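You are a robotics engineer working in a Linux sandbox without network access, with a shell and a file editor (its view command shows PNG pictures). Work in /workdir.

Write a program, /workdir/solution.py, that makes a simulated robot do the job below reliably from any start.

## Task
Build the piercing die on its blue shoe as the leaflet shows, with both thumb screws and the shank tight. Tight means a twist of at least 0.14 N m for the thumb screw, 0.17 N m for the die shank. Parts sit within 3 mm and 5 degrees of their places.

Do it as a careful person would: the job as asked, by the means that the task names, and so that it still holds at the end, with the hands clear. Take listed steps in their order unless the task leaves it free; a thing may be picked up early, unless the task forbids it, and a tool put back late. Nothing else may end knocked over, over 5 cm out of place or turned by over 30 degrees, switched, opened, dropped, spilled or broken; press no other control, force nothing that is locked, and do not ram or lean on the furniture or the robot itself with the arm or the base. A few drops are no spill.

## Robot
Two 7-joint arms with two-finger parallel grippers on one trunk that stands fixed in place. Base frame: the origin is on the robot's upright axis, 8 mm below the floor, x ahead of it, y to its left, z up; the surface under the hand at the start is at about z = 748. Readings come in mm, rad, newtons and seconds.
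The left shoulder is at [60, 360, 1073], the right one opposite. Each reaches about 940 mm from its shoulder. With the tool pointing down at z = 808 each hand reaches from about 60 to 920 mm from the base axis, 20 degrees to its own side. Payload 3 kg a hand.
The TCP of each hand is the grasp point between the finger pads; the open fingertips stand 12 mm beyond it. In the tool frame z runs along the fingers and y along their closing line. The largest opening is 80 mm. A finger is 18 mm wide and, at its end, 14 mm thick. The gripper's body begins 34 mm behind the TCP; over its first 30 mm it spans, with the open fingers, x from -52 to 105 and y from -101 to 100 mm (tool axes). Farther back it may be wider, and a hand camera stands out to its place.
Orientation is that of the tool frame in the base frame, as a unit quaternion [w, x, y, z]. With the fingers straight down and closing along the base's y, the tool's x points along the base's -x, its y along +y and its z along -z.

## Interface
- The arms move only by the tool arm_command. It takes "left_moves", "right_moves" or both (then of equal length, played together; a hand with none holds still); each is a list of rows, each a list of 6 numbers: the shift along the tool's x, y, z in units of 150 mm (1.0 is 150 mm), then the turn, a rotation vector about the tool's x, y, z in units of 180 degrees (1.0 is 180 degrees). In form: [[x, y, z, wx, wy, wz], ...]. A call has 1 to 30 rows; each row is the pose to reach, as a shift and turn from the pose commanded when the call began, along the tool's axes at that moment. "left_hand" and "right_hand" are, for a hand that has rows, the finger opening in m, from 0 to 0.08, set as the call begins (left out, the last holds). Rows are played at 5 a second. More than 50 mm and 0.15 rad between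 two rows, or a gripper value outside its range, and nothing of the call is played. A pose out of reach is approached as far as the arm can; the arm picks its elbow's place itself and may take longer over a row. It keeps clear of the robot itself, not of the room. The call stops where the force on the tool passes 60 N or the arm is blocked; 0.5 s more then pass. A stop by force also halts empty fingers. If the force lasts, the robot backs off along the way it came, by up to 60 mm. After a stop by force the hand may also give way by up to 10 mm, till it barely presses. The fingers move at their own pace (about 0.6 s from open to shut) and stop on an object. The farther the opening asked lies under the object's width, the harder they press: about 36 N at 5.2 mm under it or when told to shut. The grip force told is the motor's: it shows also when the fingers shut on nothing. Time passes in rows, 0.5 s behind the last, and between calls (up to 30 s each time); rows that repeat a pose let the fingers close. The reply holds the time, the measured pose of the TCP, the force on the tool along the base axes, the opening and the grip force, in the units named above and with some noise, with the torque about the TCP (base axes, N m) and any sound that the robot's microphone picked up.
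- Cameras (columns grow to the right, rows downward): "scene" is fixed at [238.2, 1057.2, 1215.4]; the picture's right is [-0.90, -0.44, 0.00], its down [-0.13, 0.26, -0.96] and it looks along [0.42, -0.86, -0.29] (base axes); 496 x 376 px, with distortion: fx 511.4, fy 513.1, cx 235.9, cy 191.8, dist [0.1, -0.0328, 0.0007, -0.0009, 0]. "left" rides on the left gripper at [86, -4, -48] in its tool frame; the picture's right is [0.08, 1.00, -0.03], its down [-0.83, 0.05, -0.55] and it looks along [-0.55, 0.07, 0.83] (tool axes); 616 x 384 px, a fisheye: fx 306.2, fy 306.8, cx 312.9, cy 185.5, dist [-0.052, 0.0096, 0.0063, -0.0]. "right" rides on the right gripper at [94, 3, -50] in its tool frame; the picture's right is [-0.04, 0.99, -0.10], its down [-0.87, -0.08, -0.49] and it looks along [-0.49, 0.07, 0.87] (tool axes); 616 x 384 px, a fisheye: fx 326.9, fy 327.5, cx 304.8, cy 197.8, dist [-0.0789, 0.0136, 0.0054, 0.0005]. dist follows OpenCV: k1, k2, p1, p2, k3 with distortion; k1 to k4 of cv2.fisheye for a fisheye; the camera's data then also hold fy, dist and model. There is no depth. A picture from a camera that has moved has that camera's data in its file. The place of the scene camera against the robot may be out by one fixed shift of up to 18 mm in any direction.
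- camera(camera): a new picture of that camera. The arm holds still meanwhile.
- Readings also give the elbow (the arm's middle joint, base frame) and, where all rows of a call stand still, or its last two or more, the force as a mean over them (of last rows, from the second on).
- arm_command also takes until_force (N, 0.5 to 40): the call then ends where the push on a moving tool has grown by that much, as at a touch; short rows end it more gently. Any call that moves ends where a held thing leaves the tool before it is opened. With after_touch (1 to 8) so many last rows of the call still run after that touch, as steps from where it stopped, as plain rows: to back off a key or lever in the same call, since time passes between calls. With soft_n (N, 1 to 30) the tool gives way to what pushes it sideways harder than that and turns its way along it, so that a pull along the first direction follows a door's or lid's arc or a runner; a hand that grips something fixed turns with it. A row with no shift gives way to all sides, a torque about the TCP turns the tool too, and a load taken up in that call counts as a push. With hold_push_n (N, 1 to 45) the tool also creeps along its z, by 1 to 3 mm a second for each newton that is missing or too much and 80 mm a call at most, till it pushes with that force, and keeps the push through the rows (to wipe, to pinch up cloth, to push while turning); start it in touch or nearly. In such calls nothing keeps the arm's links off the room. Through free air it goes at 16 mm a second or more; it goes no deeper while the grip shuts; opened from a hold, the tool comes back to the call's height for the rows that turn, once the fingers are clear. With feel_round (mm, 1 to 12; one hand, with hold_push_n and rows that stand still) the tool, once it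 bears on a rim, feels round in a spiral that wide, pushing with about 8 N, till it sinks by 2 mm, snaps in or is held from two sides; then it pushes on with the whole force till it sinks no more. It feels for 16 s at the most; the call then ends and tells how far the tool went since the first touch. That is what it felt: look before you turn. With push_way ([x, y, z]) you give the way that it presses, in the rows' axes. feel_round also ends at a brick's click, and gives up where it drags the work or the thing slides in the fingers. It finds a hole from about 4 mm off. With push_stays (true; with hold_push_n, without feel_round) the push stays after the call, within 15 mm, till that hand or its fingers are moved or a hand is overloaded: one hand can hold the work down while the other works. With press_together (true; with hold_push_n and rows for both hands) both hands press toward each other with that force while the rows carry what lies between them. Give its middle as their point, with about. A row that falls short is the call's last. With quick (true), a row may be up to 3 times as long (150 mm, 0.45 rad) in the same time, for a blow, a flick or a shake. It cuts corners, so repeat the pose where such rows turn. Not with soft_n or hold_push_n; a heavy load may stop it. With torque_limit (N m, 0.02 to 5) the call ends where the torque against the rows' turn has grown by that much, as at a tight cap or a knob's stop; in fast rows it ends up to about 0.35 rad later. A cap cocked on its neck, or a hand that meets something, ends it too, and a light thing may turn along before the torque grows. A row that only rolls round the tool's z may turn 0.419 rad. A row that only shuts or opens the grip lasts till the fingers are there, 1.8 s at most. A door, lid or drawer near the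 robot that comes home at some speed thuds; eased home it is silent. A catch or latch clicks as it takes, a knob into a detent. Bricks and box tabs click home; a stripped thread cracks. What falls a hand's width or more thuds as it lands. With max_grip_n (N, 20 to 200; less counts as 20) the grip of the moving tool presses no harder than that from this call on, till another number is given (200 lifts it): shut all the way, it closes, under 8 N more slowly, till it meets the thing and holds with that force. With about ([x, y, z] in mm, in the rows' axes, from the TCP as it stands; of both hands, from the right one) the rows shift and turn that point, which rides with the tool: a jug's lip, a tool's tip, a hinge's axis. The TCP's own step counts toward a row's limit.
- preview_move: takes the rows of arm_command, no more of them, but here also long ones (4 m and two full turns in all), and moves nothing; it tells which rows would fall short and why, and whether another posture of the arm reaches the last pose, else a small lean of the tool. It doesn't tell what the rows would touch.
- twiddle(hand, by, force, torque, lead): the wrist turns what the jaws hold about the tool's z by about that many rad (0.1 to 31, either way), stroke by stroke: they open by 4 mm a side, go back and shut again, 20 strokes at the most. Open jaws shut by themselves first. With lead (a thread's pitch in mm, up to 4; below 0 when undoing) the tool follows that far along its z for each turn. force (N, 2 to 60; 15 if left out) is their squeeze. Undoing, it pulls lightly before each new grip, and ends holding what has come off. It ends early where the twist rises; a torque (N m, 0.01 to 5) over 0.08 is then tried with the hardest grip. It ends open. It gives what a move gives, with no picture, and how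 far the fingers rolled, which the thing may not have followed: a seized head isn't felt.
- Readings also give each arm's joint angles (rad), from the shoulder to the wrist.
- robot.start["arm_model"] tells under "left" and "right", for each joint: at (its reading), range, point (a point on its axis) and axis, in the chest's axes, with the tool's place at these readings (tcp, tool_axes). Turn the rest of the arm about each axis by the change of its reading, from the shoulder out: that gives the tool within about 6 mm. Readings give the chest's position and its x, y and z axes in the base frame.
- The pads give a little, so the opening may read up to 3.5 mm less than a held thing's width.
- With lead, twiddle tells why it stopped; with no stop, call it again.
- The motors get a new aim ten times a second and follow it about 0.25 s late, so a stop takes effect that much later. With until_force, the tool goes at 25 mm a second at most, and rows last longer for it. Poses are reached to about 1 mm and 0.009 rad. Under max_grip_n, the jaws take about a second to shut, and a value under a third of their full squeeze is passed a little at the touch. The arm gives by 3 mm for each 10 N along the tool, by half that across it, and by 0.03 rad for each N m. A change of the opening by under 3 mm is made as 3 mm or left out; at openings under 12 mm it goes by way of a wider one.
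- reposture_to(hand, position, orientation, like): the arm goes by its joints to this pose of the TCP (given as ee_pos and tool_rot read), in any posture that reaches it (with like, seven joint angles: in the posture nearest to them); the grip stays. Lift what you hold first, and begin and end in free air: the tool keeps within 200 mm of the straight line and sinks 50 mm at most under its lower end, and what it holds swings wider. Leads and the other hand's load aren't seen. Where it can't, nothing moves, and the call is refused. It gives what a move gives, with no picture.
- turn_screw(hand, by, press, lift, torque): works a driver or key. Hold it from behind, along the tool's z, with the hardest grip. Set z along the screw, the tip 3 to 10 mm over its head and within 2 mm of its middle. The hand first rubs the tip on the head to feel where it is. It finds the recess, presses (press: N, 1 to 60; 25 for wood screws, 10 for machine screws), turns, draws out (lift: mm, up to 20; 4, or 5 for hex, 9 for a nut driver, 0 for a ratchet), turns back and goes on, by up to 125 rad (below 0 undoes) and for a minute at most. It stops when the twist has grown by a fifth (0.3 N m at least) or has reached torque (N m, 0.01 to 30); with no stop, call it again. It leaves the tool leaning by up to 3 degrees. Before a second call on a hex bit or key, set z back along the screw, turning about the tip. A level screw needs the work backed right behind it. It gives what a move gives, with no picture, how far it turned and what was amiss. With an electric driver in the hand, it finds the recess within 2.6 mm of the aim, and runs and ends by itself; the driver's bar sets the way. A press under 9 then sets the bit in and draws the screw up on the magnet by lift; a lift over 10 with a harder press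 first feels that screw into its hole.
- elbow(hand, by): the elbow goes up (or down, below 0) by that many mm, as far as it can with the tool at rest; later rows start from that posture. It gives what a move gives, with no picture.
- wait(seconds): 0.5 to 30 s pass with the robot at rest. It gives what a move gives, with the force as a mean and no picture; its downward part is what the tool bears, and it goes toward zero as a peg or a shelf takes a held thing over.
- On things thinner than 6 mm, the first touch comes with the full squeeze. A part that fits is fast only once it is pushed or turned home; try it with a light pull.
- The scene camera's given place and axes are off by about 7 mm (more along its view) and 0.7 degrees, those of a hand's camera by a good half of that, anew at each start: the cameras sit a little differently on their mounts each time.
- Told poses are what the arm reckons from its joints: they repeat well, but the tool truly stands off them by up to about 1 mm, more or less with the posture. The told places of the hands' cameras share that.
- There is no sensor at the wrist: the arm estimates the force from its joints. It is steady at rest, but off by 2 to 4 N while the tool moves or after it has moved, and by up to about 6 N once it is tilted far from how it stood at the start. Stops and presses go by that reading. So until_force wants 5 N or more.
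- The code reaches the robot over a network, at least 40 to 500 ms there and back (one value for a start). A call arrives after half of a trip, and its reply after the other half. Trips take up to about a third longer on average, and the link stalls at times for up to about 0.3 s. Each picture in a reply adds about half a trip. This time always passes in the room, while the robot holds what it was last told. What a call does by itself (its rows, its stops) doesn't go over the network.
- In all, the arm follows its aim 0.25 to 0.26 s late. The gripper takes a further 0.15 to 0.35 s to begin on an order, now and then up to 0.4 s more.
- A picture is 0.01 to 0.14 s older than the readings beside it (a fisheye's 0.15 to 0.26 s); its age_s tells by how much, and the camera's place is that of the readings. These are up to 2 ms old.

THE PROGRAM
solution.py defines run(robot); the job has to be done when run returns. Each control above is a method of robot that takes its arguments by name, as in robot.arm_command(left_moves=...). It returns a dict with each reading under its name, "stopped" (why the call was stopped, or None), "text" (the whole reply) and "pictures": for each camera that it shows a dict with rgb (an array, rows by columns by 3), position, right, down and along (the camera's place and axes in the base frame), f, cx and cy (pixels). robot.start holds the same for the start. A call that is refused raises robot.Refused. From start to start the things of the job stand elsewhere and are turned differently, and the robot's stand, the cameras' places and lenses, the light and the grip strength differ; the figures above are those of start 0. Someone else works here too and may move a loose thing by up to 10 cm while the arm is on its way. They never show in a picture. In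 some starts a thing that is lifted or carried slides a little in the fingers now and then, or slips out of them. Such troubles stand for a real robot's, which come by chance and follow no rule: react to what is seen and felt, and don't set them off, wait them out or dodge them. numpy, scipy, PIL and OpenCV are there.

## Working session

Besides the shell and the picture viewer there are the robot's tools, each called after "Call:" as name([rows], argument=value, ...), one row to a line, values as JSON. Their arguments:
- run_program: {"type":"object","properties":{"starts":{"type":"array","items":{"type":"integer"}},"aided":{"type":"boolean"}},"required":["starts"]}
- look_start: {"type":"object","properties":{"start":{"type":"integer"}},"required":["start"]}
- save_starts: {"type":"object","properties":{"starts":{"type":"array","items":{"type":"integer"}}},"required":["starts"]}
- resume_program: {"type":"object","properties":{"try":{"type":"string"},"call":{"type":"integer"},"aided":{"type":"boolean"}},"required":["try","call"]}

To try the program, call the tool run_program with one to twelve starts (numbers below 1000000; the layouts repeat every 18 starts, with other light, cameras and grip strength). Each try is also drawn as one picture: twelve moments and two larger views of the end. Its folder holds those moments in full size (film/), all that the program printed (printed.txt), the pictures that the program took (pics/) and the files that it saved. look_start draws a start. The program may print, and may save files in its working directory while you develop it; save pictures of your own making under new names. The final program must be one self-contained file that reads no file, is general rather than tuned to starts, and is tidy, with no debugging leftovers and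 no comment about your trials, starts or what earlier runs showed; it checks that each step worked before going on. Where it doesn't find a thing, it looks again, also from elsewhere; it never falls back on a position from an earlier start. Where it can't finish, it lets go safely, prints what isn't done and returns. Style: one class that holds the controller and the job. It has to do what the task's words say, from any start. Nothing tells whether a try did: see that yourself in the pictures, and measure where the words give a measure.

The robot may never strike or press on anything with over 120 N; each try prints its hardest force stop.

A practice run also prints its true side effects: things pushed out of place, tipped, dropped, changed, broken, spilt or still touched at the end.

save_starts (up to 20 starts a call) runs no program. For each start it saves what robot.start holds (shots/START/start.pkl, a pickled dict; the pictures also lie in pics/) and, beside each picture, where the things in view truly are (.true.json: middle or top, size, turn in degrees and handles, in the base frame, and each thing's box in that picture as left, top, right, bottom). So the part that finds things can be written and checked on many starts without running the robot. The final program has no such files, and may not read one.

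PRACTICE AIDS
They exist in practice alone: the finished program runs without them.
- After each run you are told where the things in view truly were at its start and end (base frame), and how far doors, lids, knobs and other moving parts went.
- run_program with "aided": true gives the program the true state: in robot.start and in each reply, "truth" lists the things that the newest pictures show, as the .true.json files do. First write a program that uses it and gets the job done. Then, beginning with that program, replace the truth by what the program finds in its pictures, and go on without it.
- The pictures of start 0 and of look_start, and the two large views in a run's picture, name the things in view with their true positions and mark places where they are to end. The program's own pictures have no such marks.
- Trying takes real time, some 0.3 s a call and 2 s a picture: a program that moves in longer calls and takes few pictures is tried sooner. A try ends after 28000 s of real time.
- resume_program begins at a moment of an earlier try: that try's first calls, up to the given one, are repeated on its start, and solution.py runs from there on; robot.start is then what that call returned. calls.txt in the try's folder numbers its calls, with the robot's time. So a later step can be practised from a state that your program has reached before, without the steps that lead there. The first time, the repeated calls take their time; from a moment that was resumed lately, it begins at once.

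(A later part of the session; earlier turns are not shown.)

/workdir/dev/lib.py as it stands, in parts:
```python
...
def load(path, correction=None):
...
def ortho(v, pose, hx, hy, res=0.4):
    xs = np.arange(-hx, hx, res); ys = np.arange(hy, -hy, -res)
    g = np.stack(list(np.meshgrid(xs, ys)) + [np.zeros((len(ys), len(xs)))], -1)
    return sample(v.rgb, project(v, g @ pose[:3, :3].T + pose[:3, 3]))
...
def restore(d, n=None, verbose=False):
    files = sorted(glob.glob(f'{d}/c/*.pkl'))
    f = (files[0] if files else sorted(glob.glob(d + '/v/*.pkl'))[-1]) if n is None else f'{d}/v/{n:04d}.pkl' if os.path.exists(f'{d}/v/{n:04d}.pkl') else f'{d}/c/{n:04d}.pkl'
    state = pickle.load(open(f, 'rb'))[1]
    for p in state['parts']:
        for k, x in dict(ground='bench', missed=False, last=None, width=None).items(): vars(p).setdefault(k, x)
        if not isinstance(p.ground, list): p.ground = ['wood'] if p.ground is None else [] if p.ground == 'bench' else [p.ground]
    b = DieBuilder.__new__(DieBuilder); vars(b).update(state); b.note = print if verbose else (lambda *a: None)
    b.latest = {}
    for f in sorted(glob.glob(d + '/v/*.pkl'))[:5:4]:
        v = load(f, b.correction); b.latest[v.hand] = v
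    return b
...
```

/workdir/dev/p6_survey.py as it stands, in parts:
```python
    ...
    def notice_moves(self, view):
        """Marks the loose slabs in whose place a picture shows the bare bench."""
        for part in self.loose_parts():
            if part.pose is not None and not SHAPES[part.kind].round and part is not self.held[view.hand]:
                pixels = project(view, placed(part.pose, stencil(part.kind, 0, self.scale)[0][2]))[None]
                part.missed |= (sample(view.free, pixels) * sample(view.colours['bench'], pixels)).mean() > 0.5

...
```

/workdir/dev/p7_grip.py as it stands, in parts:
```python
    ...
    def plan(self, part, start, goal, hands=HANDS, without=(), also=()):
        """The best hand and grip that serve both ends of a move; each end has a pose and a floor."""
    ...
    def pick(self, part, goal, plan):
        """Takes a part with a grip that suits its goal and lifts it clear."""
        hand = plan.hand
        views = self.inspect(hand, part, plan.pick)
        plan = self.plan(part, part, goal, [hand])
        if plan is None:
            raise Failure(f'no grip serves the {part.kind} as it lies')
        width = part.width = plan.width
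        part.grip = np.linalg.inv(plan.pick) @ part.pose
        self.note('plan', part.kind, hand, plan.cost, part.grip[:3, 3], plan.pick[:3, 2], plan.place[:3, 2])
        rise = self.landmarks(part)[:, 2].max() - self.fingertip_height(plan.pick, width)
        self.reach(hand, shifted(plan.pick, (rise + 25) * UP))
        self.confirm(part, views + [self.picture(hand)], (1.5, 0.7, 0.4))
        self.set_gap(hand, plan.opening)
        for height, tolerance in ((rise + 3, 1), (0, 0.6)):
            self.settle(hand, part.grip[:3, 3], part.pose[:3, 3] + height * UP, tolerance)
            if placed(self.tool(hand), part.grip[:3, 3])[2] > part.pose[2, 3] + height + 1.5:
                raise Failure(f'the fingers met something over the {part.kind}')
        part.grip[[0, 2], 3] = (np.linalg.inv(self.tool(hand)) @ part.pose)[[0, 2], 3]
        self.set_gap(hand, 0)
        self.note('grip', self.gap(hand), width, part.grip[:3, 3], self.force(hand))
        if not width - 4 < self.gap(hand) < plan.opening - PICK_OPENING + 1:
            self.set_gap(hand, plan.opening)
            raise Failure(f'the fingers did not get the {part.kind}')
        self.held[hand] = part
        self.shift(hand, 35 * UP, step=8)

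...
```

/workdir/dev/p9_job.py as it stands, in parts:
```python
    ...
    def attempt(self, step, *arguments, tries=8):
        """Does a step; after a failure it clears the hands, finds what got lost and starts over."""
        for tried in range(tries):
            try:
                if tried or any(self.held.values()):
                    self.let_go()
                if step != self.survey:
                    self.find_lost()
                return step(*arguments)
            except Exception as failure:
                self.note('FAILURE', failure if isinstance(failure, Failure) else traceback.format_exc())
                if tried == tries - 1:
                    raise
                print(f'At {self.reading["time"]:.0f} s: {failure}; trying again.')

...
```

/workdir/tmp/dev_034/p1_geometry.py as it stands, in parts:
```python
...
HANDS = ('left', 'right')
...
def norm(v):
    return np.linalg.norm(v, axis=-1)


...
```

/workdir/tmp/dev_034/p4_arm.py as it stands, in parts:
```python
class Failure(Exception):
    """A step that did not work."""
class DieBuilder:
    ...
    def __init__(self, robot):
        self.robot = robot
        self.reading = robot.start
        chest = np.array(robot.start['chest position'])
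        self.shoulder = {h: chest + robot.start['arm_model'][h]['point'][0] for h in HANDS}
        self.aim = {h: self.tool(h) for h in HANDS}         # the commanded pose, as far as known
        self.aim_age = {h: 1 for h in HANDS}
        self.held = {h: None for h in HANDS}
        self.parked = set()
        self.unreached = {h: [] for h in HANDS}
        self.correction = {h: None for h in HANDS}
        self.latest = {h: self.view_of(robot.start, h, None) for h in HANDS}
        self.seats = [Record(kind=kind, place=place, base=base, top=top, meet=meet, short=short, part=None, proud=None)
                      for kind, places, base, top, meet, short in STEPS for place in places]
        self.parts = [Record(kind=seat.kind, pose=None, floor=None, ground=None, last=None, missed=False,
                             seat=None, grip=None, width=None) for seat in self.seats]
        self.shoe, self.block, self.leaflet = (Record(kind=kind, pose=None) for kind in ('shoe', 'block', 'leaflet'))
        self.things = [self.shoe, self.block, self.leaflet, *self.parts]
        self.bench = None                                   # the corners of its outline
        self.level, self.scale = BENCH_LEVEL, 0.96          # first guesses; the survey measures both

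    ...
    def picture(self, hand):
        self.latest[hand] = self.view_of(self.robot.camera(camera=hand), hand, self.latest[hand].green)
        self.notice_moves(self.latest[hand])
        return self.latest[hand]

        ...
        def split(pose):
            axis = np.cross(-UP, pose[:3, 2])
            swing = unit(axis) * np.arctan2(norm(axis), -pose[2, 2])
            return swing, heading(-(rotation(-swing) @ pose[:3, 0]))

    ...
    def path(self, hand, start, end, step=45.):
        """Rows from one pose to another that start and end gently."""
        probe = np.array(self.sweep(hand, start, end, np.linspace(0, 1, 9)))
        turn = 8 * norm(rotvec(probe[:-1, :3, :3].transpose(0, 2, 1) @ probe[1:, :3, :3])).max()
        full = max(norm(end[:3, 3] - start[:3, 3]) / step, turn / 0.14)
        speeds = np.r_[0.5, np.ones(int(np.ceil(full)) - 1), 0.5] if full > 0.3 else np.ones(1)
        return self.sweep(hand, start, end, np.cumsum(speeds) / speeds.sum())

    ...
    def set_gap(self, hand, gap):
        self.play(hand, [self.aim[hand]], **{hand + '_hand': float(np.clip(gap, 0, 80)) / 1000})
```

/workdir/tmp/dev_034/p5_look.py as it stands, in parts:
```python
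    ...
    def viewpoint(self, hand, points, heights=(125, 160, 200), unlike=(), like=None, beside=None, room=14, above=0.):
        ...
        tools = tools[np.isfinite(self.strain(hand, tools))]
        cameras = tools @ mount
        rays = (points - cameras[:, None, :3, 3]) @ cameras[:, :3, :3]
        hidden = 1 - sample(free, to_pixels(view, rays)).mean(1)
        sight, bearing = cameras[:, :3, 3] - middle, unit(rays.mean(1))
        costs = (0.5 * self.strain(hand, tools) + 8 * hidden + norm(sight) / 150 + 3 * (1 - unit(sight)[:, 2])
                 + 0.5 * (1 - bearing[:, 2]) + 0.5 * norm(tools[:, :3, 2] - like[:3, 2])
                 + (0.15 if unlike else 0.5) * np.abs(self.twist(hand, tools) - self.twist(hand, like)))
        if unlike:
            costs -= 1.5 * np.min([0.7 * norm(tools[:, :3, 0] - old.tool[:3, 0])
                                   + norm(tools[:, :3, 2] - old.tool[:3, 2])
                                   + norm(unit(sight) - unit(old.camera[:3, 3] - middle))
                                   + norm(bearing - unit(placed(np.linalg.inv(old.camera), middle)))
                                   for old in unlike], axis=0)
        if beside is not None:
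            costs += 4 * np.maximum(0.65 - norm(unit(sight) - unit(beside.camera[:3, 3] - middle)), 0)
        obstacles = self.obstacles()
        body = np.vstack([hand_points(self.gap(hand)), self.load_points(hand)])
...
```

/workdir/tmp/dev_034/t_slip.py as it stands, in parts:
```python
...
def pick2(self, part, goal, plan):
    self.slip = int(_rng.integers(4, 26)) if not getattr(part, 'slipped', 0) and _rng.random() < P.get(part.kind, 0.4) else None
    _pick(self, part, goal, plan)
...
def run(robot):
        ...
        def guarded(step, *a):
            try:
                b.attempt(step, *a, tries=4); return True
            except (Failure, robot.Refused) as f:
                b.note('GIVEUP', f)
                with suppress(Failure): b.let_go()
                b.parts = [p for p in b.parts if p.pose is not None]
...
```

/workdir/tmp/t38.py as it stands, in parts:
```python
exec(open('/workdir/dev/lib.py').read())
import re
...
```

```bash
cd /workdir; python - <<'E'
p='/workdir/dev/p4_arm.py'; s=open(p).read()
s=s.replace('''        self.unreached = {h: [] for h in HANDS}
''','''        self.unreached = {h: [] for h in HANDS}
        self.eyes, self.vain_eyes = [], []                  # the cameras' places in this step, and in its failed tries
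''')
s=s.replace('''        self.notice_moves(self.latest[hand])
''','''        self.eyes.append(self.latest[hand].camera[:2, 3])
        self.notice_moves(self.latest[hand])
''')
open(p,'w').write(s)
p='/workdir/dev/p5_look.py'; s=open(p).read()
s=s.replace('''        if unlike:
            costs -= 1.5''','''        costs += sum(norm(cameras[:, :2, 3] - eye) < 30 for eye in self.vain_eyes) / 2
        if unlike:
            costs -= 1.5''')
open(p,'w').write(s)
p='/workdir/dev/p9_job.py'; s=open(p).read()
s=s.replace('''        for tried in range(tries):
            try:
''','''        self.eyes = []
        for tried in range(tries):
            self.vain_eyes = list(self.eyes)
            try:
''')
open(p,'w').write(s)
p='/workdir/dev/p7_grip.py'; s=open(p).read()
s=s.replace('''                raise Failure(f'the fingers met something over the {part.kind}')
''','''                self.unreached[hand].append(plan.pick)
                raise Failure(f'the fingers met something over the {part.kind}')
''')
s=s.replace('''            self.set_gap(hand, plan.opening)
            raise Failure(f'the fingers did not get the {part.kind}')
''','''            self.unreached[hand].append(plan.pick)
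            self.set_gap(hand, plan.opening)
            raise Failure(f'the fingers did not get the {part.kind}')
''')
open(p,'w').write(s)
p='/workdir/dev/lib.py'; s=open(p).read()
s=s.replace('''    b.latest = {}
    for f in sorted''','''    b.latest = {}; vars(b).setdefault('eyes', []); vars(b).setdefault('vain_eyes', [])
    for f in sorted''')
open(p,'w').write(s)
E
sed -i "s/^P = .*/P = {'post': 0.3, 'die plate': 0.3, 'punch': 0.3, 'dowel': 0.25, 'spring': 0.9}/; s/P.get(part.kind, 0.4)/P.get(part.kind, 0.25)/; s/tries=4); return True/tries=6); return True/" dev/t_slip.py
./build.sh t_slip.py
```

```text
2337 solution.py
```

Call:
run_program(starts=[310,311,312,313,314,315,316,317,1032], aided=true)

```text
start 310: the program ran to its end; ended at 1789 s after 1165 calls; force stops 0; side effects: none; picture: runs/035_start310/film.png
truly, at the start (base frame, mm): dowel pin middle [780.0, 324.0, 770.0], turned -110.0 degrees; guide post middle [811.0, 376.0, 807.0], turned -100.0 degrees; dowel pin middle [798.0, 283.0, 770.0], turned 33.0 degrees; guide post middle [831.0, 327.0, 807.0], turned 104.0 degrees; die plate middle [874.0, -353.0, 754.0], turned 55.0 degrees; die button middle [656.0, -120.0, 754.0], turned 134.0 degrees; die button middle [679.0, 274.0, 754.0], turned 0.0 degrees; stripper plate middle [669.0, -425.0, 752.0], turned -112.0 degrees; lift spring middle [757.0, 123.0, 777.0], turned -87.0 degrees; lift spring middle [717.0, -316.0, 777.0], turned -6.0 degrees; punch plate middle [727.0, -159.0, 753.0], turned 98.0 degrees; headed punch middle [763.0, 366.0, 772.0], turned 1.0 degrees; headed punch middle [815.0, 241.0, 772.0], turned -160.0 degrees; top plate middle [862.0, -180.0, 752.0], turned -95.0 degrees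; stop pin middle [819.0, -136.0, 765.0], turned 148.0 degrees; thumb screw middle [708.0, 23.0, 757.0], turned 10.0 degrees
truly, at the end (base frame, mm): guide post middle [899.0, -17.0, 807.0], turned -137.0 degrees; dowel pin middle [841.0, 46.0, 778.0], turned 15.0 degrees; guide post middle [837.0, 81.0, 807.0], turned 89.0 degrees; die plate middle [868.0, 31.0, 777.0], turned 122.0 degrees; stripper plate middle [868.0, 31.0, 790.0], turned -58.0 degrees; lift spring middle [899.0, -17.0, 800.0], turned 89.0 degrees; lift spring middle [838.0, 80.0, 800.0], turned -125.0 degrees; punch plate middle [868.0, 33.0, 838.0], turned 122.0 degrees; headed punch middle [863.0, 40.0, 822.0], turned -24.0 degrees; headed punch middle [774.0, 105.0, 751.0], turned 172.0 degrees; top plate middle [868.0, 33.0, 850.0], turned -58.0 degrees; stop pin middle [900.0, 51.0, 776.0], turned 130.0 degrees; thumb screw middle [867.0, 63.0, 794.0], turned 54.0 degrees; thumb screw middle [870.0, -1.0, 794.0], turned 14.0 degrees; die shank middle [868.0, 33.0, 872.0], turned 44.0 degrees; die shoe middle [869.0, 31.0, 758.0], turned -58.0 degrees
At 172 s: the spring slipped out of the fingers; trying again.
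At 247 s: the shank slipped out of the fingers; trying again.
At 640 s: the fingers did not get the button; trying again.
At 718 s: the button is no longer where it was; trying again.
At 755 s: the button slipped out of the fingers; trying again.
At 1219 s: the spring slipped out of the fingers; trying again.
At 1436 s: the punch plate slipped out of the fingers; trying again.
At 1542 s: the punch slipped out of the fingers; trying again.

start 311: the program ran to its end; ended at 2651 s after 1607 calls; force stops 0; side effects: none; picture: runs/035_start311/film.png
truly, at the start (base frame, mm): dowel pin middle [825.0, 298.0, 764.0], turned -17.0 degrees; guide post middle [870.0, 276.0, 802.0], turned 115.0 degrees; dowel pin middle [802.0, 209.0, 764.0], turned -8.0 degrees; guide post middle [856.0, 224.0, 802.0], turned 176.0 degrees; die plate middle [609.0, -359.0, 748.0], turned 42.0 degrees; die button middle [758.0, 101.0, 748.0], turned -82.0 degrees; die button middle [701.0, 69.0, 748.0], turned -56.0 degrees; stripper plate middle [621.0, -194.0, 745.0], turned -177.0 degrees; lift spring middle [621.0, 28.0, 772.0], turned -170.0 degrees; lift spring middle [692.0, -179.0, 772.0], turned 40.0 degrees; punch plate middle [813.0, -275.0, 747.0], turned 108.0 degrees; headed punch middle [813.0, 253.0, 766.0], turned 170.0 degrees; headed punch middle [790.0, 164.0, 766.0], turned -25.0 degrees; top plate middle [715.0, -41.0, 746.0], turned 91.0 degrees; stop pin middle [625.0, -121.0, 759.0], turned -134.0 degrees; thumb screw middle [675.0, 381.0, 751.0], turned 98.0 degrees
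truly, at the end (base frame, mm): dowel pin middle [844.0, 26.0, 772.0], turned -30.0 degrees; guide post middle [826.0, -61.0, 802.0], turned 88.0 degrees; dowel pin middle [852.0, -38.0, 772.0], turned -33.0 degrees; guide post middle [869.0, 49.0, 802.0], turned 159.0 degrees; die plate middle [848.0, -6.0, 772.0], turned 68.0 degrees; die button middle [851.0, 3.0, 772.0], turned -84.0 degrees; die button middle [844.0, -14.0, 772.0], turned -57.0 degrees; stripper plate middle [848.0, -6.0, 785.0], turned -112.0 degrees; lift spring middle [185.0, -107.0, 58.0], turned -24.0 degrees; lift spring middle [825.0, -60.0, 795.0], turned 95.0 degrees; punch plate middle [813.0, -275.0, 747.0], turned 108.0 degrees; headed punch middle [813.0, 253.0, 766.0], turned 170.0 degrees; headed punch middle [790.0, 164.0, 766.0], turned -25.0 degrees; top plate middle [696.0, -416.0, 746.0], turned 45.0 degrees; stop pin middle [884.0, -20.0, 771.0], turned -56.0 degrees; thumb screw middle [873.0, 15.0, 787.0], turned 108.0 degrees
At 989 s: the screw slipped out of the fingers; trying again.
At 1240 s: the spring slipped out of the fingers; trying again.
At 1473 s: the spring is not found; trying again.
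At 1718 s: the spring is not found; trying again.
At 1958 s: the spring is not found; trying again.
At 2202 s: the spring is not found; trying again.
At 2499 s: the spring slipped out of the fingers; trying again.

start 312: the program ran to its end; ended at 2085 s after 1406 calls; force stops 1, the hardest at 60 N; side effects: pd spring1 was dropped, not set down; picture: runs/035_start312/film.png
truly, at the start (base frame, mm): dowel pin middle [645.0, 462.0, 769.0], turned 171.0 degrees; guide post middle [694.0, 452.0, 806.0], turned 60.0 degrees; dowel pin middle [646.0, 323.0, 769.0], turned 75.0 degrees; guide post middle [695.0, 398.0, 806.0], turned 93.0 degrees; die plate middle [672.0, 108.0, 752.0], turned 92.0 degrees; die button middle [487.0, 510.0, 752.0], turned 82.0 degrees; die button middle [641.0, -39.0, 752.0], turned 143.0 degrees; stripper plate middle [692.0, -126.0, 750.0], turned 55.0 degrees; lift spring middle [612.0, 49.0, 776.0], turned -26.0 degrees; lift spring middle [521.0, 279.0, 776.0], turned 4.0 degrees; punch plate middle [853.0, -87.0, 751.0], turned -101.0 degrees; headed punch middle [646.0, 369.0, 771.0], turned 76.0 degrees; headed punch middle [645.0, 416.0, 771.0], turned -102.0 degrees; top plate middle [821.0, -249.0, 750.0], turned 14.0 degrees; stop pin middle [565.0, 236.0, 763.0], turned -1.0 degrees; thumb screw middle [830.0, 338.0, 755.0], turned -93.0 degrees
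truly, at the end (base frame, mm): dowel pin middle [816.0, 85.0, 776.0], turned 146.0 degrees; guide post middle [800.0, 55.0, 806.0], turned 29.0 degrees; dowel pin middle [785.0, 142.0, 776.0], turned 63.0 degrees; guide post middle [801.0, 173.0, 806.0], turned 72.0 degrees; die plate middle [800.0, 114.0, 776.0], turned 90.0 degrees; stripper plate middle [800.0, 114.0, 789.0], turned 90.0 degrees; lift spring middle [800.0, 54.0, 800.0], turned 52.0 degrees; lift spring middle [801.0, 174.0, 800.0], turned -7.0 degrees; punch plate middle [853.0, -87.0, 751.0], turned -101.0 degrees; headed punch middle [646.0, 369.0, 771.0], turned 76.0 degrees; headed punch middle [645.0, 415.0, 771.0], turned -102.0 degrees; top plate middle [821.0, -249.0, 750.0], turned 14.0 degrees; stop pin middle [838.0, 113.0, 775.0], turned 58.0 degrees; thumb screw middle [713.0, 276.0, 752.0], turned 77.0 degrees; thumb screw middle [630.0, 205.0, 755.0], turned 27.0 degrees; die shank middle [523.0, 410.0, 757.0], turned -72.0 degrees
At 570 s: the stop pin slipped out of the fingers; trying again.
At 616 s: the stripper slipped out of the fingers; trying again.
At 762 s: the screw slipped out of the fingers; trying again.
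At 827 s: no hand gets at the screw; trying again.
At 844 s: no hand gets at the screw; trying again.
At 859 s: no hand gets at the screw; trying again.
At 874 s: no hand gets at the screw; trying again.
At 904 s: no hand gets at the screw; trying again.
At 918 s: no hand gets at the screw; trying again.
At 934 s: no hand gets at the screw; trying again.
At 949 s: no hand gets at the screw; trying again.
At 964 s: no hand gets at the screw; trying again.
At 1071 s: the post slipped out of the fingers; trying again.
At 1168 s: the spring slipped out of the fingers; trying again.
At 1216 s: the spring slipped out of the fingers; trying again.
At 1387 s: the spring is not found; trying again.
At 1568 s: the spring is not found; trying again.
At 1747 s: the spring is not found; trying again.

start 313: the program ran to its end; ended at 2089 s after 1337 calls; force stops 0; side effects: none; picture: runs/035_start313/film.png
truly, at the start (base frame, mm): dowel pin middle [733.0, 287.0, 756.0], turned 121.0 degrees; guide post middle [782.0, 292.0, 792.0], turned -47.0 degrees; dowel pin middle [760.0, 201.0, 756.0], turned -173.0 degrees; guide post middle [797.0, 242.0, 792.0], turned 77.0 degrees; die plate middle [596.0, -363.0, 740.0], turned -124.0 degrees; die button middle [625.0, 225.0, 740.0], turned -44.0 degrees; die button middle [643.0, -166.0, 740.0], turned 128.0 degrees; stripper plate middle [651.0, -13.0, 738.0], turned -60.0 degrees; lift spring middle [569.0, -288.0, 763.0], turned 18.0 degrees; lift spring middle [581.0, -146.0, 763.0], turned 168.0 degrees; punch plate middle [849.0, -302.0, 739.0], turned 93.0 degrees; headed punch middle [773.0, 159.0, 758.0], turned 22.0 degrees; headed punch middle [747.0, 244.0, 758.0], turned -102.0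 degrees; top plate middle [730.0, -329.0, 738.0], turned -51.0 degrees; stop pin middle [610.0, -88.0, 751.0], turned -53.0 degrees; thumb screw middle [563.0, 292.0, 743.0], turned 48.0 degrees
truly, at the end (base frame, mm): dowel pin middle [848.0, -30.0, 764.0], turned 105.0 degrees; guide post middle [778.0, 19.0, 792.0], turned -70.0 degrees; guide post middle [858.0, -62.0, 792.0], turned -168.0 degrees; die plate middle [818.0, -21.0, 763.0], turned -45.0 degrees; stripper plate middle [817.0, -21.0, 776.0], turned -45.0 degrees; lift spring middle [778.0, 20.0, 786.0], turned 51.0 degrees; lift spring middle [859.0, -62.0, 786.0], turned 72.0 degrees; punch plate middle [818.0, -22.0, 823.0], turned 135.0 degrees; headed punch middle [811.0, -16.0, 808.0], turned 8.0 degrees; headed punch middle [824.0, -28.0, 808.0], turned -124.0 degrees; top plate middle [818.0, -22.0, 835.0], turned -45.0 degrees; stop pin middle [844.0, 5.0, 762.0], turned -97.0 degrees; thumb screw middle [810.0, 9.0, 778.0], turned 79.0 degrees; thumb screw middle [827.0, -52.0, 778.0], turned -66.0 degrees; die shank middle [818.0, -22.0, 855.0], turned 47.0 degrees; die shoe middle [818.0, -21.0, 744.0], turned -45.0 degrees
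At 189 s: the stripper slipped out of the fingers; trying again.
At 220 s: the stripper slipped out of the fingers; trying again.
At 422 s: the dowel slipped out of the fingers; trying again.
At 524 s: the dowel slipped out of the fingers; trying again.
At 818 s: the stop pin slipped out of the fingers; trying again.
At 1011 s: the post slipped out of the fingers; trying again.
At 1051 s: the screw slipped out of the fingers; trying again.
At 1284 s: the spring slipped out of the fingers; trying again.
At 1331 s: the spring slipped out of the fingers; trying again.
At 1378 s: the spring slipped out of the fingers; trying again.
At 1494 s: the spring slipped out of the fingers; trying again.
At 1831 s: the shank slipped out of the fingers; trying again.
At 2047 s: the shoe is not found; trying again.

start 314: the program ran to its end; ended at 2357 s after 1571 calls; force stops 0; side effects: none; picture: runs/035_start314/film.png
truly, at the start (base frame, mm): dowel pin middle [765.0, 271.0, 765.0], turned -94.0 degrees; guide post middle [800.0, 407.0, 804.0], turned 4.0 degrees; dowel pin middle [749.0, 411.0, 765.0], turned -104.0 degrees; guide post middle [806.0, 352.0, 804.0], turned 159.0 degrees; die plate middle [699.0, -208.0, 749.0], turned 123.0 degrees; die button middle [548.0, 77.0, 749.0], turned 46.0 degrees; die button middle [743.0, -89.0, 749.0], turned -144.0 degrees; stripper plate middle [602.0, -356.0, 746.0], turned 95.0 degrees; lift spring middle [825.0, -101.0, 773.0], turned 85.0 degrees; lift spring middle [559.0, 282.0, 773.0], turned 78.0 degrees; punch plate middle [623.0, -27.0, 748.0], turned 97.0 degrees; headed punch middle [754.0, 365.0, 768.0], turned -161.0 degrees; headed punch middle [759.0, 318.0, 768.0], turned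 151.0 degrees; top plate middle [875.0, -194.0, 747.0], turned 160.0 degrees; stop pin middle [596.0, 130.0, 760.0], turned 3.0 degrees; thumb screw middle [672.0, 115.0, 752.0], turned 30.0 degrees
truly, at the end (base frame, mm): dowel pin middle [805.0, 133.0, 773.0], turned -113.0 degrees; guide post middle [835.0, 151.0, 804.0], turned -25.0 degrees; dowel pin middle [801.0, 67.0, 773.0], turned -141.0 degrees; guide post middle [940.0, 135.0, 749.0], turned 180.0 degrees; die plate middle [803.0, 100.0, 773.0], turned 58.0 degrees; stripper plate middle [803.0, 100.0, 786.0], turned 58.0 degrees; lift spring middle [825.0, -101.0, 773.0], turned 85.0 degrees; lift spring middle [559.0, 282.0, 773.0], turned 78.0 degrees; punch plate middle [590.0, -192.0, 748.0], turned 90.0 degrees; headed punch middle [754.0, 365.0, 768.0], turned -161.0 degrees; headed punch middle [759.0, 318.0, 768.0], turned 151.0 degrees; top plate middle [875.0, -194.0, 747.0], turned 160.0 degrees; stop pin middle [836.0, 79.0, 772.0], turned 41.0 degrees; thumb screw middle [832.0, 116.0, 790.0], turned -28.0 degrees; thumb screw middle [774.0, 84.0, 790.0], turned -137.0 degrees; die shank middle [620.0, 404.0, 753.0], turned -159.0 degrees
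At 679 s: the button slipped out of the fingers; trying again.
At 841 s: the stripper slipped out of the fingers; trying again.
At 1036 s: the screw is no longer where it was; trying again.
At 1129 s: the post slipped out of the fingers; trying again.
At 1536 s: the post is no longer where it was; trying again.
At 1906 s: the post is not found; trying again.
At 2236 s: no hand gets at the post; trying again.
At 2244 s: no hand gets at the post; trying again.
At 2251 s: no hand gets at the post; trying again.

start 315: the program ran to its end; ended at 1830 s after 1144 calls; force stops 0; side effects: none; picture: runs/035_start315/film.png
truly, at the start (base frame, mm): dowel pin middle [719.0, 310.0, 766.0], turned -101.0 degrees; guide post middle [768.0, 309.0, 804.0], turned -111.0 degrees; dowel pin middle [727.0, 265.0, 766.0], turned -97.0 degrees; guide post middle [778.0, 256.0, 804.0], turned -13.0 degrees; die plate middle [567.0, -59.0, 750.0], turned 72.0 degrees; die button middle [874.0, -37.0, 750.0], turned 53.0 degrees; die button middle [656.0, 24.0, 750.0], turned 2.0 degrees; stripper plate middle [636.0, -417.0, 748.0], turned -158.0 degrees; lift spring middle [584.0, -238.0, 773.0], turned -119.0 degrees; lift spring middle [683.0, -73.0, 773.0], turned -51.0 degrees; punch plate middle [679.0, -205.0, 749.0], turned 86.0 degrees; headed punch middle [735.0, 220.0, 768.0], turned -93.0 degrees; headed punch middle [743.0, 175.0, 768.0], turned -65.0 degrees; top plate middle [839.0, -347.0, 748.0], turned -149.0 degrees; stop pin middle [672.0, 365.0, 761.0], turned -94.0 degrees; thumb screw middle [611.0, 321.0, 753.0], turned -99.0 degrees
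truly, at the end (base frame, mm): guide post middle [793.0, 84.0, 804.0], turned -131.0 degrees; dowel pin middle [773.0, 56.0, 776.0], turned -112.0 degrees; guide post middle [780.0, -32.0, 804.0], turned -39.0 degrees; die plate middle [785.0, 26.0, 773.0], turned 83.0 degrees; stripper plate middle [785.0, 26.0, 787.0], turned -97.0 degrees; lift spring middle [780.0, -31.0, 797.0], turned -119.0 degrees; lift spring middle [793.0, 83.0, 797.0], turned -52.0 degrees; punch plate middle [787.0, 27.0, 835.0], turned 84.0 degrees; headed punch middle [786.0, 17.0, 819.0], turned -109.0 degrees; headed punch middle [788.0, 36.0, 819.0], turned -85.0 degrees; top plate middle [786.0, 27.0, 847.0], turned -96.0 degrees; thumb screw middle [805.0, 53.0, 788.0], turned -177.0 degrees; thumb screw middle [767.0, 0.0, 789.0], turned -174.0 degrees; die shank middle [787.0, 27.0, 868.0], turned -165.0 degrees; die shoe middle [786.0, 27.0, 754.0], turned -97.0 degrees; drilled pin board middle [759.0, 248.0, 754.0], turned -80.0 degrees
At 219 s: the button slipped out of the fingers; trying again.
At 430 s: the dowel slipped out of the fingers; trying again.
At 594 s: the button slipped out of the fingers; trying again.
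At 835 s: the stripper slipped out of the fingers; trying again.
At 1164 s: the spring slipped out of the fingers; trying again.
At 1228 s: the spring slipped out of the fingers; trying again.
At 1270 s: no grip serves the punch plate as it lies; trying again.
At 1323 s: the punch plate is still in the way; trying again.
At 1438 s: the punch plate slipped out of the fingers; trying again.

start 316: the program ran to its end; ended at 1987 s after 1276 calls; force stops 0; side effects: pd punch0 was dropped, not set down; picture: runs/035_start316/film.png
truly, at the start (base frame, mm): dowel pin middle [820.0, 189.0, 768.0], turned -56.0 degrees; guide post middle [856.0, 157.0, 805.0], turned -32.0 degrees; dowel pin middle [797.0, 151.0, 768.0], turned -164.0 degrees; guide post middle [830.0, 112.0, 805.0], turned 36.0 degrees; die plate middle [555.0, -431.0, 753.0], turned 43.0 degrees; die button middle [535.0, -267.0, 753.0], turned -2.0 degrees; die button middle [662.0, -151.0, 753.0], turned 142.0 degrees; stripper plate middle [744.0, -330.0, 750.0], turned 137.0 degrees; lift spring middle [610.0, -1.0, 776.0], turned 64.0 degrees; lift spring middle [639.0, -37.0, 776.0], turned 52.0 degrees; punch plate middle [621.0, -330.0, 752.0], turned -50.0 degrees; headed punch middle [775.0, 112.0, 771.0], turned -160.0 degrees; headed punch middle [752.0, 73.0, 771.0], turned 96.0 degrees; top plate middle [802.0, -450.0, 751.0], turned 4.0 degrees; stop pin middle [549.0, -135.0, 763.0], turned -90.0 degrees; thumb screw middle [696.0, -74.0, 756.0], turned 71.0 degrees
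truly, at the end (base frame, mm): dowel pin middle [751.0, -127.0, 776.0], turned -106.0 degrees; guide post middle [747.0, -213.0, 805.0], turned -67.0 degrees; guide post middle [772.0, -101.0, 805.0], turned 16.0 degrees; die plate middle [759.0, -157.0, 776.0], turned 77.0 degrees; stripper plate middle [759.0, -157.0, 788.0], turned -103.0 degrees; lift spring middle [747.0, -212.0, 798.0], turned -135.0 degrees; lift spring middle [772.0, -102.0, 798.0], turned 49.0 degrees; punch plate middle [759.0, -157.0, 835.0], turned -103.0 degrees; headed punch middle [828.0, -91.0, 767.0], turned -17.0 degrees; top plate middle [759.0, -157.0, 848.0], turned 78.0 degrees; stop pin middle [796.0, -165.0, 775.0], turned -112.0 degrees; thumb screw middle [780.0, -133.0, 791.0], turned -17.0 degrees; thumb screw middle [739.0, -181.0, 791.0], turned -122.0 degrees; die shank middle [759.0, -157.0, 869.0], turned -91.0 degrees; die shoe middle [760.0, -157.0, 757.0], turned -102.0 degrees; leaflet middle [1026.0, -229.0, 874.0], turned -102.0 degrees
At 196 s: the spring slipped out of the fingers; trying again.
At 740 s: the stripper slipped out of the fingers; trying again.
At 850 s: the screw slipped out of the fingers; trying again.
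At 885 s: the screw slipped out of the fingers; trying again.
At 1015 s: the screw slipped out of the fingers; trying again.
At 1214 s: the post slipped out of the fingers; trying again.
At 1363 s: the spring slipped out of the fingers; trying again.
At 1532 s: the punch plate slipped out of the fingers; trying again.
At 1685 s: the punch slipped out of the fingers; trying again.
At 1742 s: the top plate slipped out of the fingers; trying again.
At 1824 s: the shank slipped out of the fingers; trying again.

start 317: the program ran to its end; ended at 892 s after 618 calls; force stops 0; side effects: pd stop on the floor; pd shoe was pushed out of place; picture: runs/035_start317/film.png
truly, at the start (base frame, mm): dowel pin middle [778.0, 356.0, 767.0], turned 84.0 degrees; guide post middle [827.0, 349.0, 804.0], turned -34.0 degrees; dowel pin middle [782.0, 266.0, 767.0], turned 122.0 degrees; guide post middle [829.0, 296.0, 804.0], turned -77.0 degrees; die plate middle [671.0, 33.0, 751.0], turned -7.0 degrees; die button middle [707.0, -100.0, 751.0], turned -177.0 degrees; die button middle [869.0, -103.0, 751.0], turned 170.0 degrees; stripper plate middle [645.0, -374.0, 749.0], turned 114.0 degrees; lift spring middle [656.0, 110.0, 774.0], turned 156.0 degrees; lift spring middle [579.0, -194.0, 774.0], turned 168.0 degrees; punch plate middle [839.0, -249.0, 750.0], turned -161.0 degrees; headed punch middle [783.0, 221.0, 770.0], turned -52.0 degrees; headed punch middle [780.0, 311.0, 770.0], turned -163.0 degrees; top plate middle [687.0, -217.0, 749.0], turned -107.0 degrees; stop pin middle [644.0, 233.0, 762.0], turned -20.0 degrees; thumb screw middle [762.0, 126.0, 754.0], turned -175.0 degrees
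truly, at the end (base frame, mm): dowel pin middle [715.0, 3.0, 775.0], turned 57.0 degrees; guide post middle [827.0, 349.0, 804.0], turned -34.0 degrees; dowel pin middle [722.0, 66.0, 775.0], turned 125.0 degrees; guide post middle [829.0, 296.0, 804.0], turned -77.0 degrees; die plate middle [644.0, 235.0, 751.0], turned -91.0 degrees; die button middle [707.0, -100.0, 751.0], turned -177.0 degrees; die button middle [869.0, -103.0, 751.0], turned 170.0 degrees; stripper plate middle [645.0, -374.0, 749.0], turned 114.0 degrees; lift spring middle [656.0, 110.0, 774.0], turned 156.0 degrees; lift spring middle [579.0, -194.0, 774.0], turned 168.0 degrees; punch plate middle [839.0, -249.0, 750.0], turned -161.0 degrees; headed punch middle [783.0, 221.0, 770.0], turned -52.0 degrees; headed punch middle [780.0, 311.0, 770.0], turned -163.0 degrees; top plate middle [687.0, -217.0, 749.0], turned -107.0 degrees; stop pin middle [245.0, 976.0, 10.0], turned 17.0 degrees; thumb screw middle [618.0, -119.0, 754.0], turned -90.0 degrees
At 217 s: the shank slipped out of the fingers; trying again.
At 530 s: the dowel slipped out of the fingers; trying again.
At 692 s: the die plate slipped out of the fingers; trying again.
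At 758 s: the die plate is not found; trying again.
At 772 s: the die plate is not found; trying again.
At 784 s: the left arm met something on its way; trying again.
At 838 s: OpenCV(4.12.0) /io/opencv/modules/imgproc/src/imgwarp.cpp:1703: error: (-215:Assertion failed) !_map1.empty() in function 'remap'
; trying again.

start 1032: the program ran to its end; ended at 2206 s after 1263 calls; force stops 4, the hardest at 64 N; side effects: none; picture: runs/035_start1032/film.png
truly, at the start (base frame, mm): dowel pin middle [645.0, 462.0, 769.0], turned 171.0 degrees; guide post middle [694.0, 452.0, 806.0], turned 60.0 degrees; dowel pin middle [646.0, 323.0, 769.0], turned 75.0 degrees; guide post middle [695.0, 398.0, 806.0], turned 93.0 degrees; die plate middle [672.0, 108.0, 752.0], turned 92.0 degrees; die button middle [487.0, 510.0, 752.0], turned 82.0 degrees; die button middle [641.0, -39.0, 752.0], turned 143.0 degrees; stripper plate middle [692.0, -126.0, 750.0], turned 55.0 degrees; lift spring middle [612.0, 49.0, 776.0], turned -26.0 degrees; lift spring middle [521.0, 279.0, 776.0], turned 4.0 degrees; punch plate middle [853.0, -87.0, 751.0], turned -101.0 degrees; headed punch middle [646.0, 369.0, 771.0], turned 76.0 degrees; headed punch middle [645.0, 416.0, 771.0], turned -102.0 degrees; top plate middle [821.0, -249.0, 750.0], turned 14.0 degrees; stop pin middle [565.0, 236.0, 763.0], turned -1.0 degrees; thumb screw middle [830.0, 338.0, 755.0], turned -93.0 degrees
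truly, at the end (base frame, mm): guide post middle [800.0, 59.0, 807.0], turned 123.0 degrees; dowel pin middle [786.0, 147.0, 777.0], turned 55.0 degrees; guide post middle [802.0, 177.0, 806.0], turned 72.0 degrees; die plate middle [801.0, 118.0, 776.0], turned 89.0 degrees; stripper plate middle [801.0, 118.0, 789.0], turned 89.0 degrees; lift spring middle [802.0, 177.0, 800.0], turned -16.0 degrees; lift spring middle [800.0, 59.0, 800.0], turned -15.0 degrees; punch plate middle [800.0, 118.0, 838.0], turned 89.0 degrees; headed punch middle [646.0, 369.0, 771.0], turned 76.0 degrees; headed punch middle [625.0, 418.0, 773.0], turned -91.0 degrees; top plate middle [800.0, 118.0, 851.0], turned 89.0 degrees; thumb screw middle [786.0, 90.0, 791.0], turned -166.0 degrees; die shank middle [800.0, 118.0, 872.0], turned -176.0 degrees; die shoe middle [802.0, 118.0, 756.0], turned -91.0 degrees; drilled pin board middle [675.0, 393.0, 756.0], turned -89.0 degrees; leaflet middle [988.0, 289.0, 871.0], turned -80.0 degrees
At 432 s: the dowel slipped out of the fingers; trying again.
At 456 s: the dowel is no longer where it was; trying again.
At 690 s: the button slipped out of the fingers; trying again.
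At 967 s: the screw slipped out of the fingers; trying again.
At 1268 s: the post slipped out of the fingers; trying again.
At 1698 s: the punch slipped out of the fingers; trying again.
At 1707 s: no grip brings the punch to its seat; trying again.
At 1724 s: no grip brings the punch to its seat; trying again.
At 1739 s: no grip brings the punch to its seat; trying again.
At 1754 s: no grip brings the punch to its seat; trying again.
At 1783 s: no grip brings the punch to its seat; trying again.
At 1797 s: no grip brings the punch to its seat; trying again.
At 1812 s: no grip brings the punch to its seat; trying again.
At 1826 s: no grip brings the punch to its seat; trying again.
At 1840 s: no grip brings the punch to its seat; trying again.
At 1909 s: the top plate slipped out of the fingers; trying again.
```

```bash
cd /workdir; cat lgr; for r in 310 316; do echo == $r; grep -n "INJECT punch \[" runs/035_start$r/log.txt; n=$(grep -n "INJECT punch \[" runs/035_start$r/log.txt | cut -d: -f1); sed -n "$n,+60p" runs/035_start$r/log.txt | grep -v stage | awk '!/cand/ || $NF>0.1' | cut -c1-170 | head -24; done
```

```text
#!/bin/sh
# lgr run_start from to [exclude] : log lines between two call numbers
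awk -v a=$2 -v b=$3 '{n=substr($1,2)+0; if(n>=a&&n<=b) print}' /workdir/runs/$1/log.txt | grep -v " cand \|stage\|UNREACH${4:+\\|$4}" | sed 's/ r[0-9]*\]/]/; s/  */ /g; s/np.float64//g; s/\([0-9]\.[0-9][0-9]\)[0-9]*/\1/g' | cut -c1-${W:-170}
== 310
725:[1015 t1541 r1629] INJECT punch [767.1  92.5 911.2] 117.579
[1015 t1541 r1629] INJECT punch [767.1  92.5 911.2] 117.579
[1016 t1542 r1630] FAILURE the punch slipped out of the fingers
[1024 t1551 r1636] cand punch 2 0.989 0.879 771.100 94.800 0.000 0.989 1.000 0.697
[1024 t1551 r1637] cand punch 2 0.637 0.376 775.600 108.300 0.000 0.925 1.000 0.114
[1024 t1551 r1637] cand punch 3 0.940 0.399 768.100 82.800 0.000 0.898 1.000 0.120
[1024 t1551 r1638] cand punch 2 0.071 0.912 761.544 192.304 23.204 0.955 0.633 0.204
[1024 t1551 r1638] cand punch 2 0.546 0.495 757.623 2.608 49.371 0.824 0.636 0.120
[1024 t1551 r1640] cand punch hole 0.967 [734.66 -10.62 843.92] 1.000 0.887 0.822
[1024 t1551 r1640] found punch 0.822 [734.66 -10.62 843.92] 1.000 98 IN SEAT
[1024 t1551 r1640] CHECKPOINT top plate
[1024 t1551 r1640] relay? top plate None None
[1024 t1551 r1640] site top plate [-40. -20.   0.] [ 821.87 -199.58  757.47]
[1032 t1572 r1651] slab top plate 1.000 [ 862.28 -179.38  757.56] [0.4  0.2  0.02] 175.219
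[1032 t1572 r1651] located top plate [0.4  0.2  0.09] 0.063
[1032 t1572 r1651] push rub (array([-23.5 ,  38.58,  -0.  ]),)
[1032 t1572 r1651] rub right [ 866.56 -180.14  779.91] [ 0.34 -0.06 -0.94] [-44.87 -22.44   0.  ]
[1037 t1581 r1657]   bear [-3.3  0.7  8.7] [ 867.2 -179.5  771.7]
[1038 t1582 r1658]   bear [-0.6  1.  10. ] [ 867.6 -179.3  771.9]
[1039 t1584 r1659]   bear [-1.6  2.1 13. ] [ 867.9 -179.1  771.7]
[1040 t1584 r1660]   bear [-2.4  1.8 14.6] [ 867.9 -179.1  771.7]
[1041 t1589 r1663] rubbed [ 4.1  2.9 14.5]
[1049 t1597 r1669] slab top plate 0.994 [ 818.55 -202.82  757.1 ] [-1.72  0.56 -0.44] 175.277
[1049 t1597 r1669] located top plate [-43.72 -23.44  -0.46] 0.058
[1049 t1597 r1669] SLID top plate [ 3.49 -3.04  0.  ] -0.121
== 316
769:[1083 t1684 r1768] INJECT punch [658.6 -84.5 924.3] 130.969
[1083 t1684 r1768] INJECT punch [658.6 -84.5 924.3] 130.969
[1084 t1685 r1770] FAILURE the punch slipped out of the fingers
[1094 t1704 r1783] cand punch 0 0.771 0.849 673.596 -59.119 22.979 0.963 0.880 0.627
[1094 t1704 r1784] cand punch 3 0.750 0.815 667.596 -53.119 22.979 0.914 0.774 0.335
[1094 t1704 r1788] cand punch hole 0.976 [ 627.14 -138.39  841.34] 1.000 0.770 0.747
[1094 t1704 r1788] found punch 0.747 [ 627.14 -138.39  841.34] 1.000 97 IN SEAT
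[1094 t1704 r1788] CHECKPOINT top plate
[1100 t1714 r1795] slab punch plate 0.971 [ 629.39 -129.74  841.74] [-0.2  -1.13 -0.21] -13.231
[1106 t1723 r1801] cand top plate 0 0.991 0.942 802.412 -450.766 0.000 0.997 1.000 0.917
[1106 t1723 r1802] cand top plate 0 0.291 0.385 751.412 -452.266 0.000 0.852 1.000 0.106
[1106 t1723 r1802] found top plate 0.917 [ 801.79 -450.93  755.73] 1.000 0 
[1106 t1723 r1802] confirm top plate 0.942 [0.94 0.91] [ 801.84 -450.9   755.63] [ 0.04  0.02 -0.1 ]
[1106 t1723 r1802] plan top plate right 0.712 [0.  0.  2.5] [ 0.  0. -1.] [ 0.  0. -1.]
[1109 t1728 r1805] confirm top plate 0.935 [0.94 0.91 0.9 ] [ 801.89 -450.84  755.71] [0.06 0.06 0.08]
[1113 t1734 r1809] grip 41.700 41.907 [0.02 0.   2.49] [ 1.  -1.1 -0.1]
[1117 t1740 r1817] INJECT top plate [ 692.9 -247.5  894.9] 136.143
[1118 t1742 r1818] FAILURE the top plate slipped out of the fingers
[1126 t1750 r1824] cand top plate 0 0.495 0.986 719.100 -294.600 0.000 0.995 0.891 0.704
[1126 t1750 r1827] found top plate 0.704 [ 718.7  -296.48  755.8 ] 1.000 0 
[1132 t1758 r1833] slab punch plate 0.996 [ 629.62 -129.68  841.37] [ 0.23  0.07 -0.37] -13.065
[1138 t1765 r1839] cand top plate 0 0.991 1.000 716.203 -297.481 0.000 0.998 1.000 0.995
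```

```bash
cd /workdir; cat > tmp/t39.py <<'E'
exec(open('/workdir/dev/lib.py').read())
ims=[]; data=[]
for lg in sorted(glob.glob('runs/02[5-9]*/log.txt')+glob.glob('runs/035*/log.txt')):
    d=os.path.dirname(lg); files=sorted(glob.glob(d+'/v/*.pkl')); ns=[int(f[-8:-4]) for f in files]
    L=[int(l[1:].split()[0]) for l in open(lg) if 'CHECKPOINT punch\n' in l]
    if len(L)<2 or '1032' in d: continue
    for f in [f for f,n in zip(files,ns) if n>L[1]][:2]:
        v=load(f); st=v.state; pp=next(p for p in st['parts'] if p.kind=='punch plate')
        if st['seats'][14].part is None: continue
        im=ortho(v,pp.pose,18,9,0.18); ims.append((255*(im/255.)**0.6).astype('uint8')); data.append(f)
ims=ims[:64]+[ims[0]*0]*(64-len(ims))
pickle.dump(data,open('tmp/punchviews.pkl','wb'))
cv2.imwrite('tmp/pv.png',np.vstack([np.hstack(ims[i:i+8]) for i in range(0,64,8)])[...,::-1])
E
python tmp/t39.py
```

```text
(no output)
```

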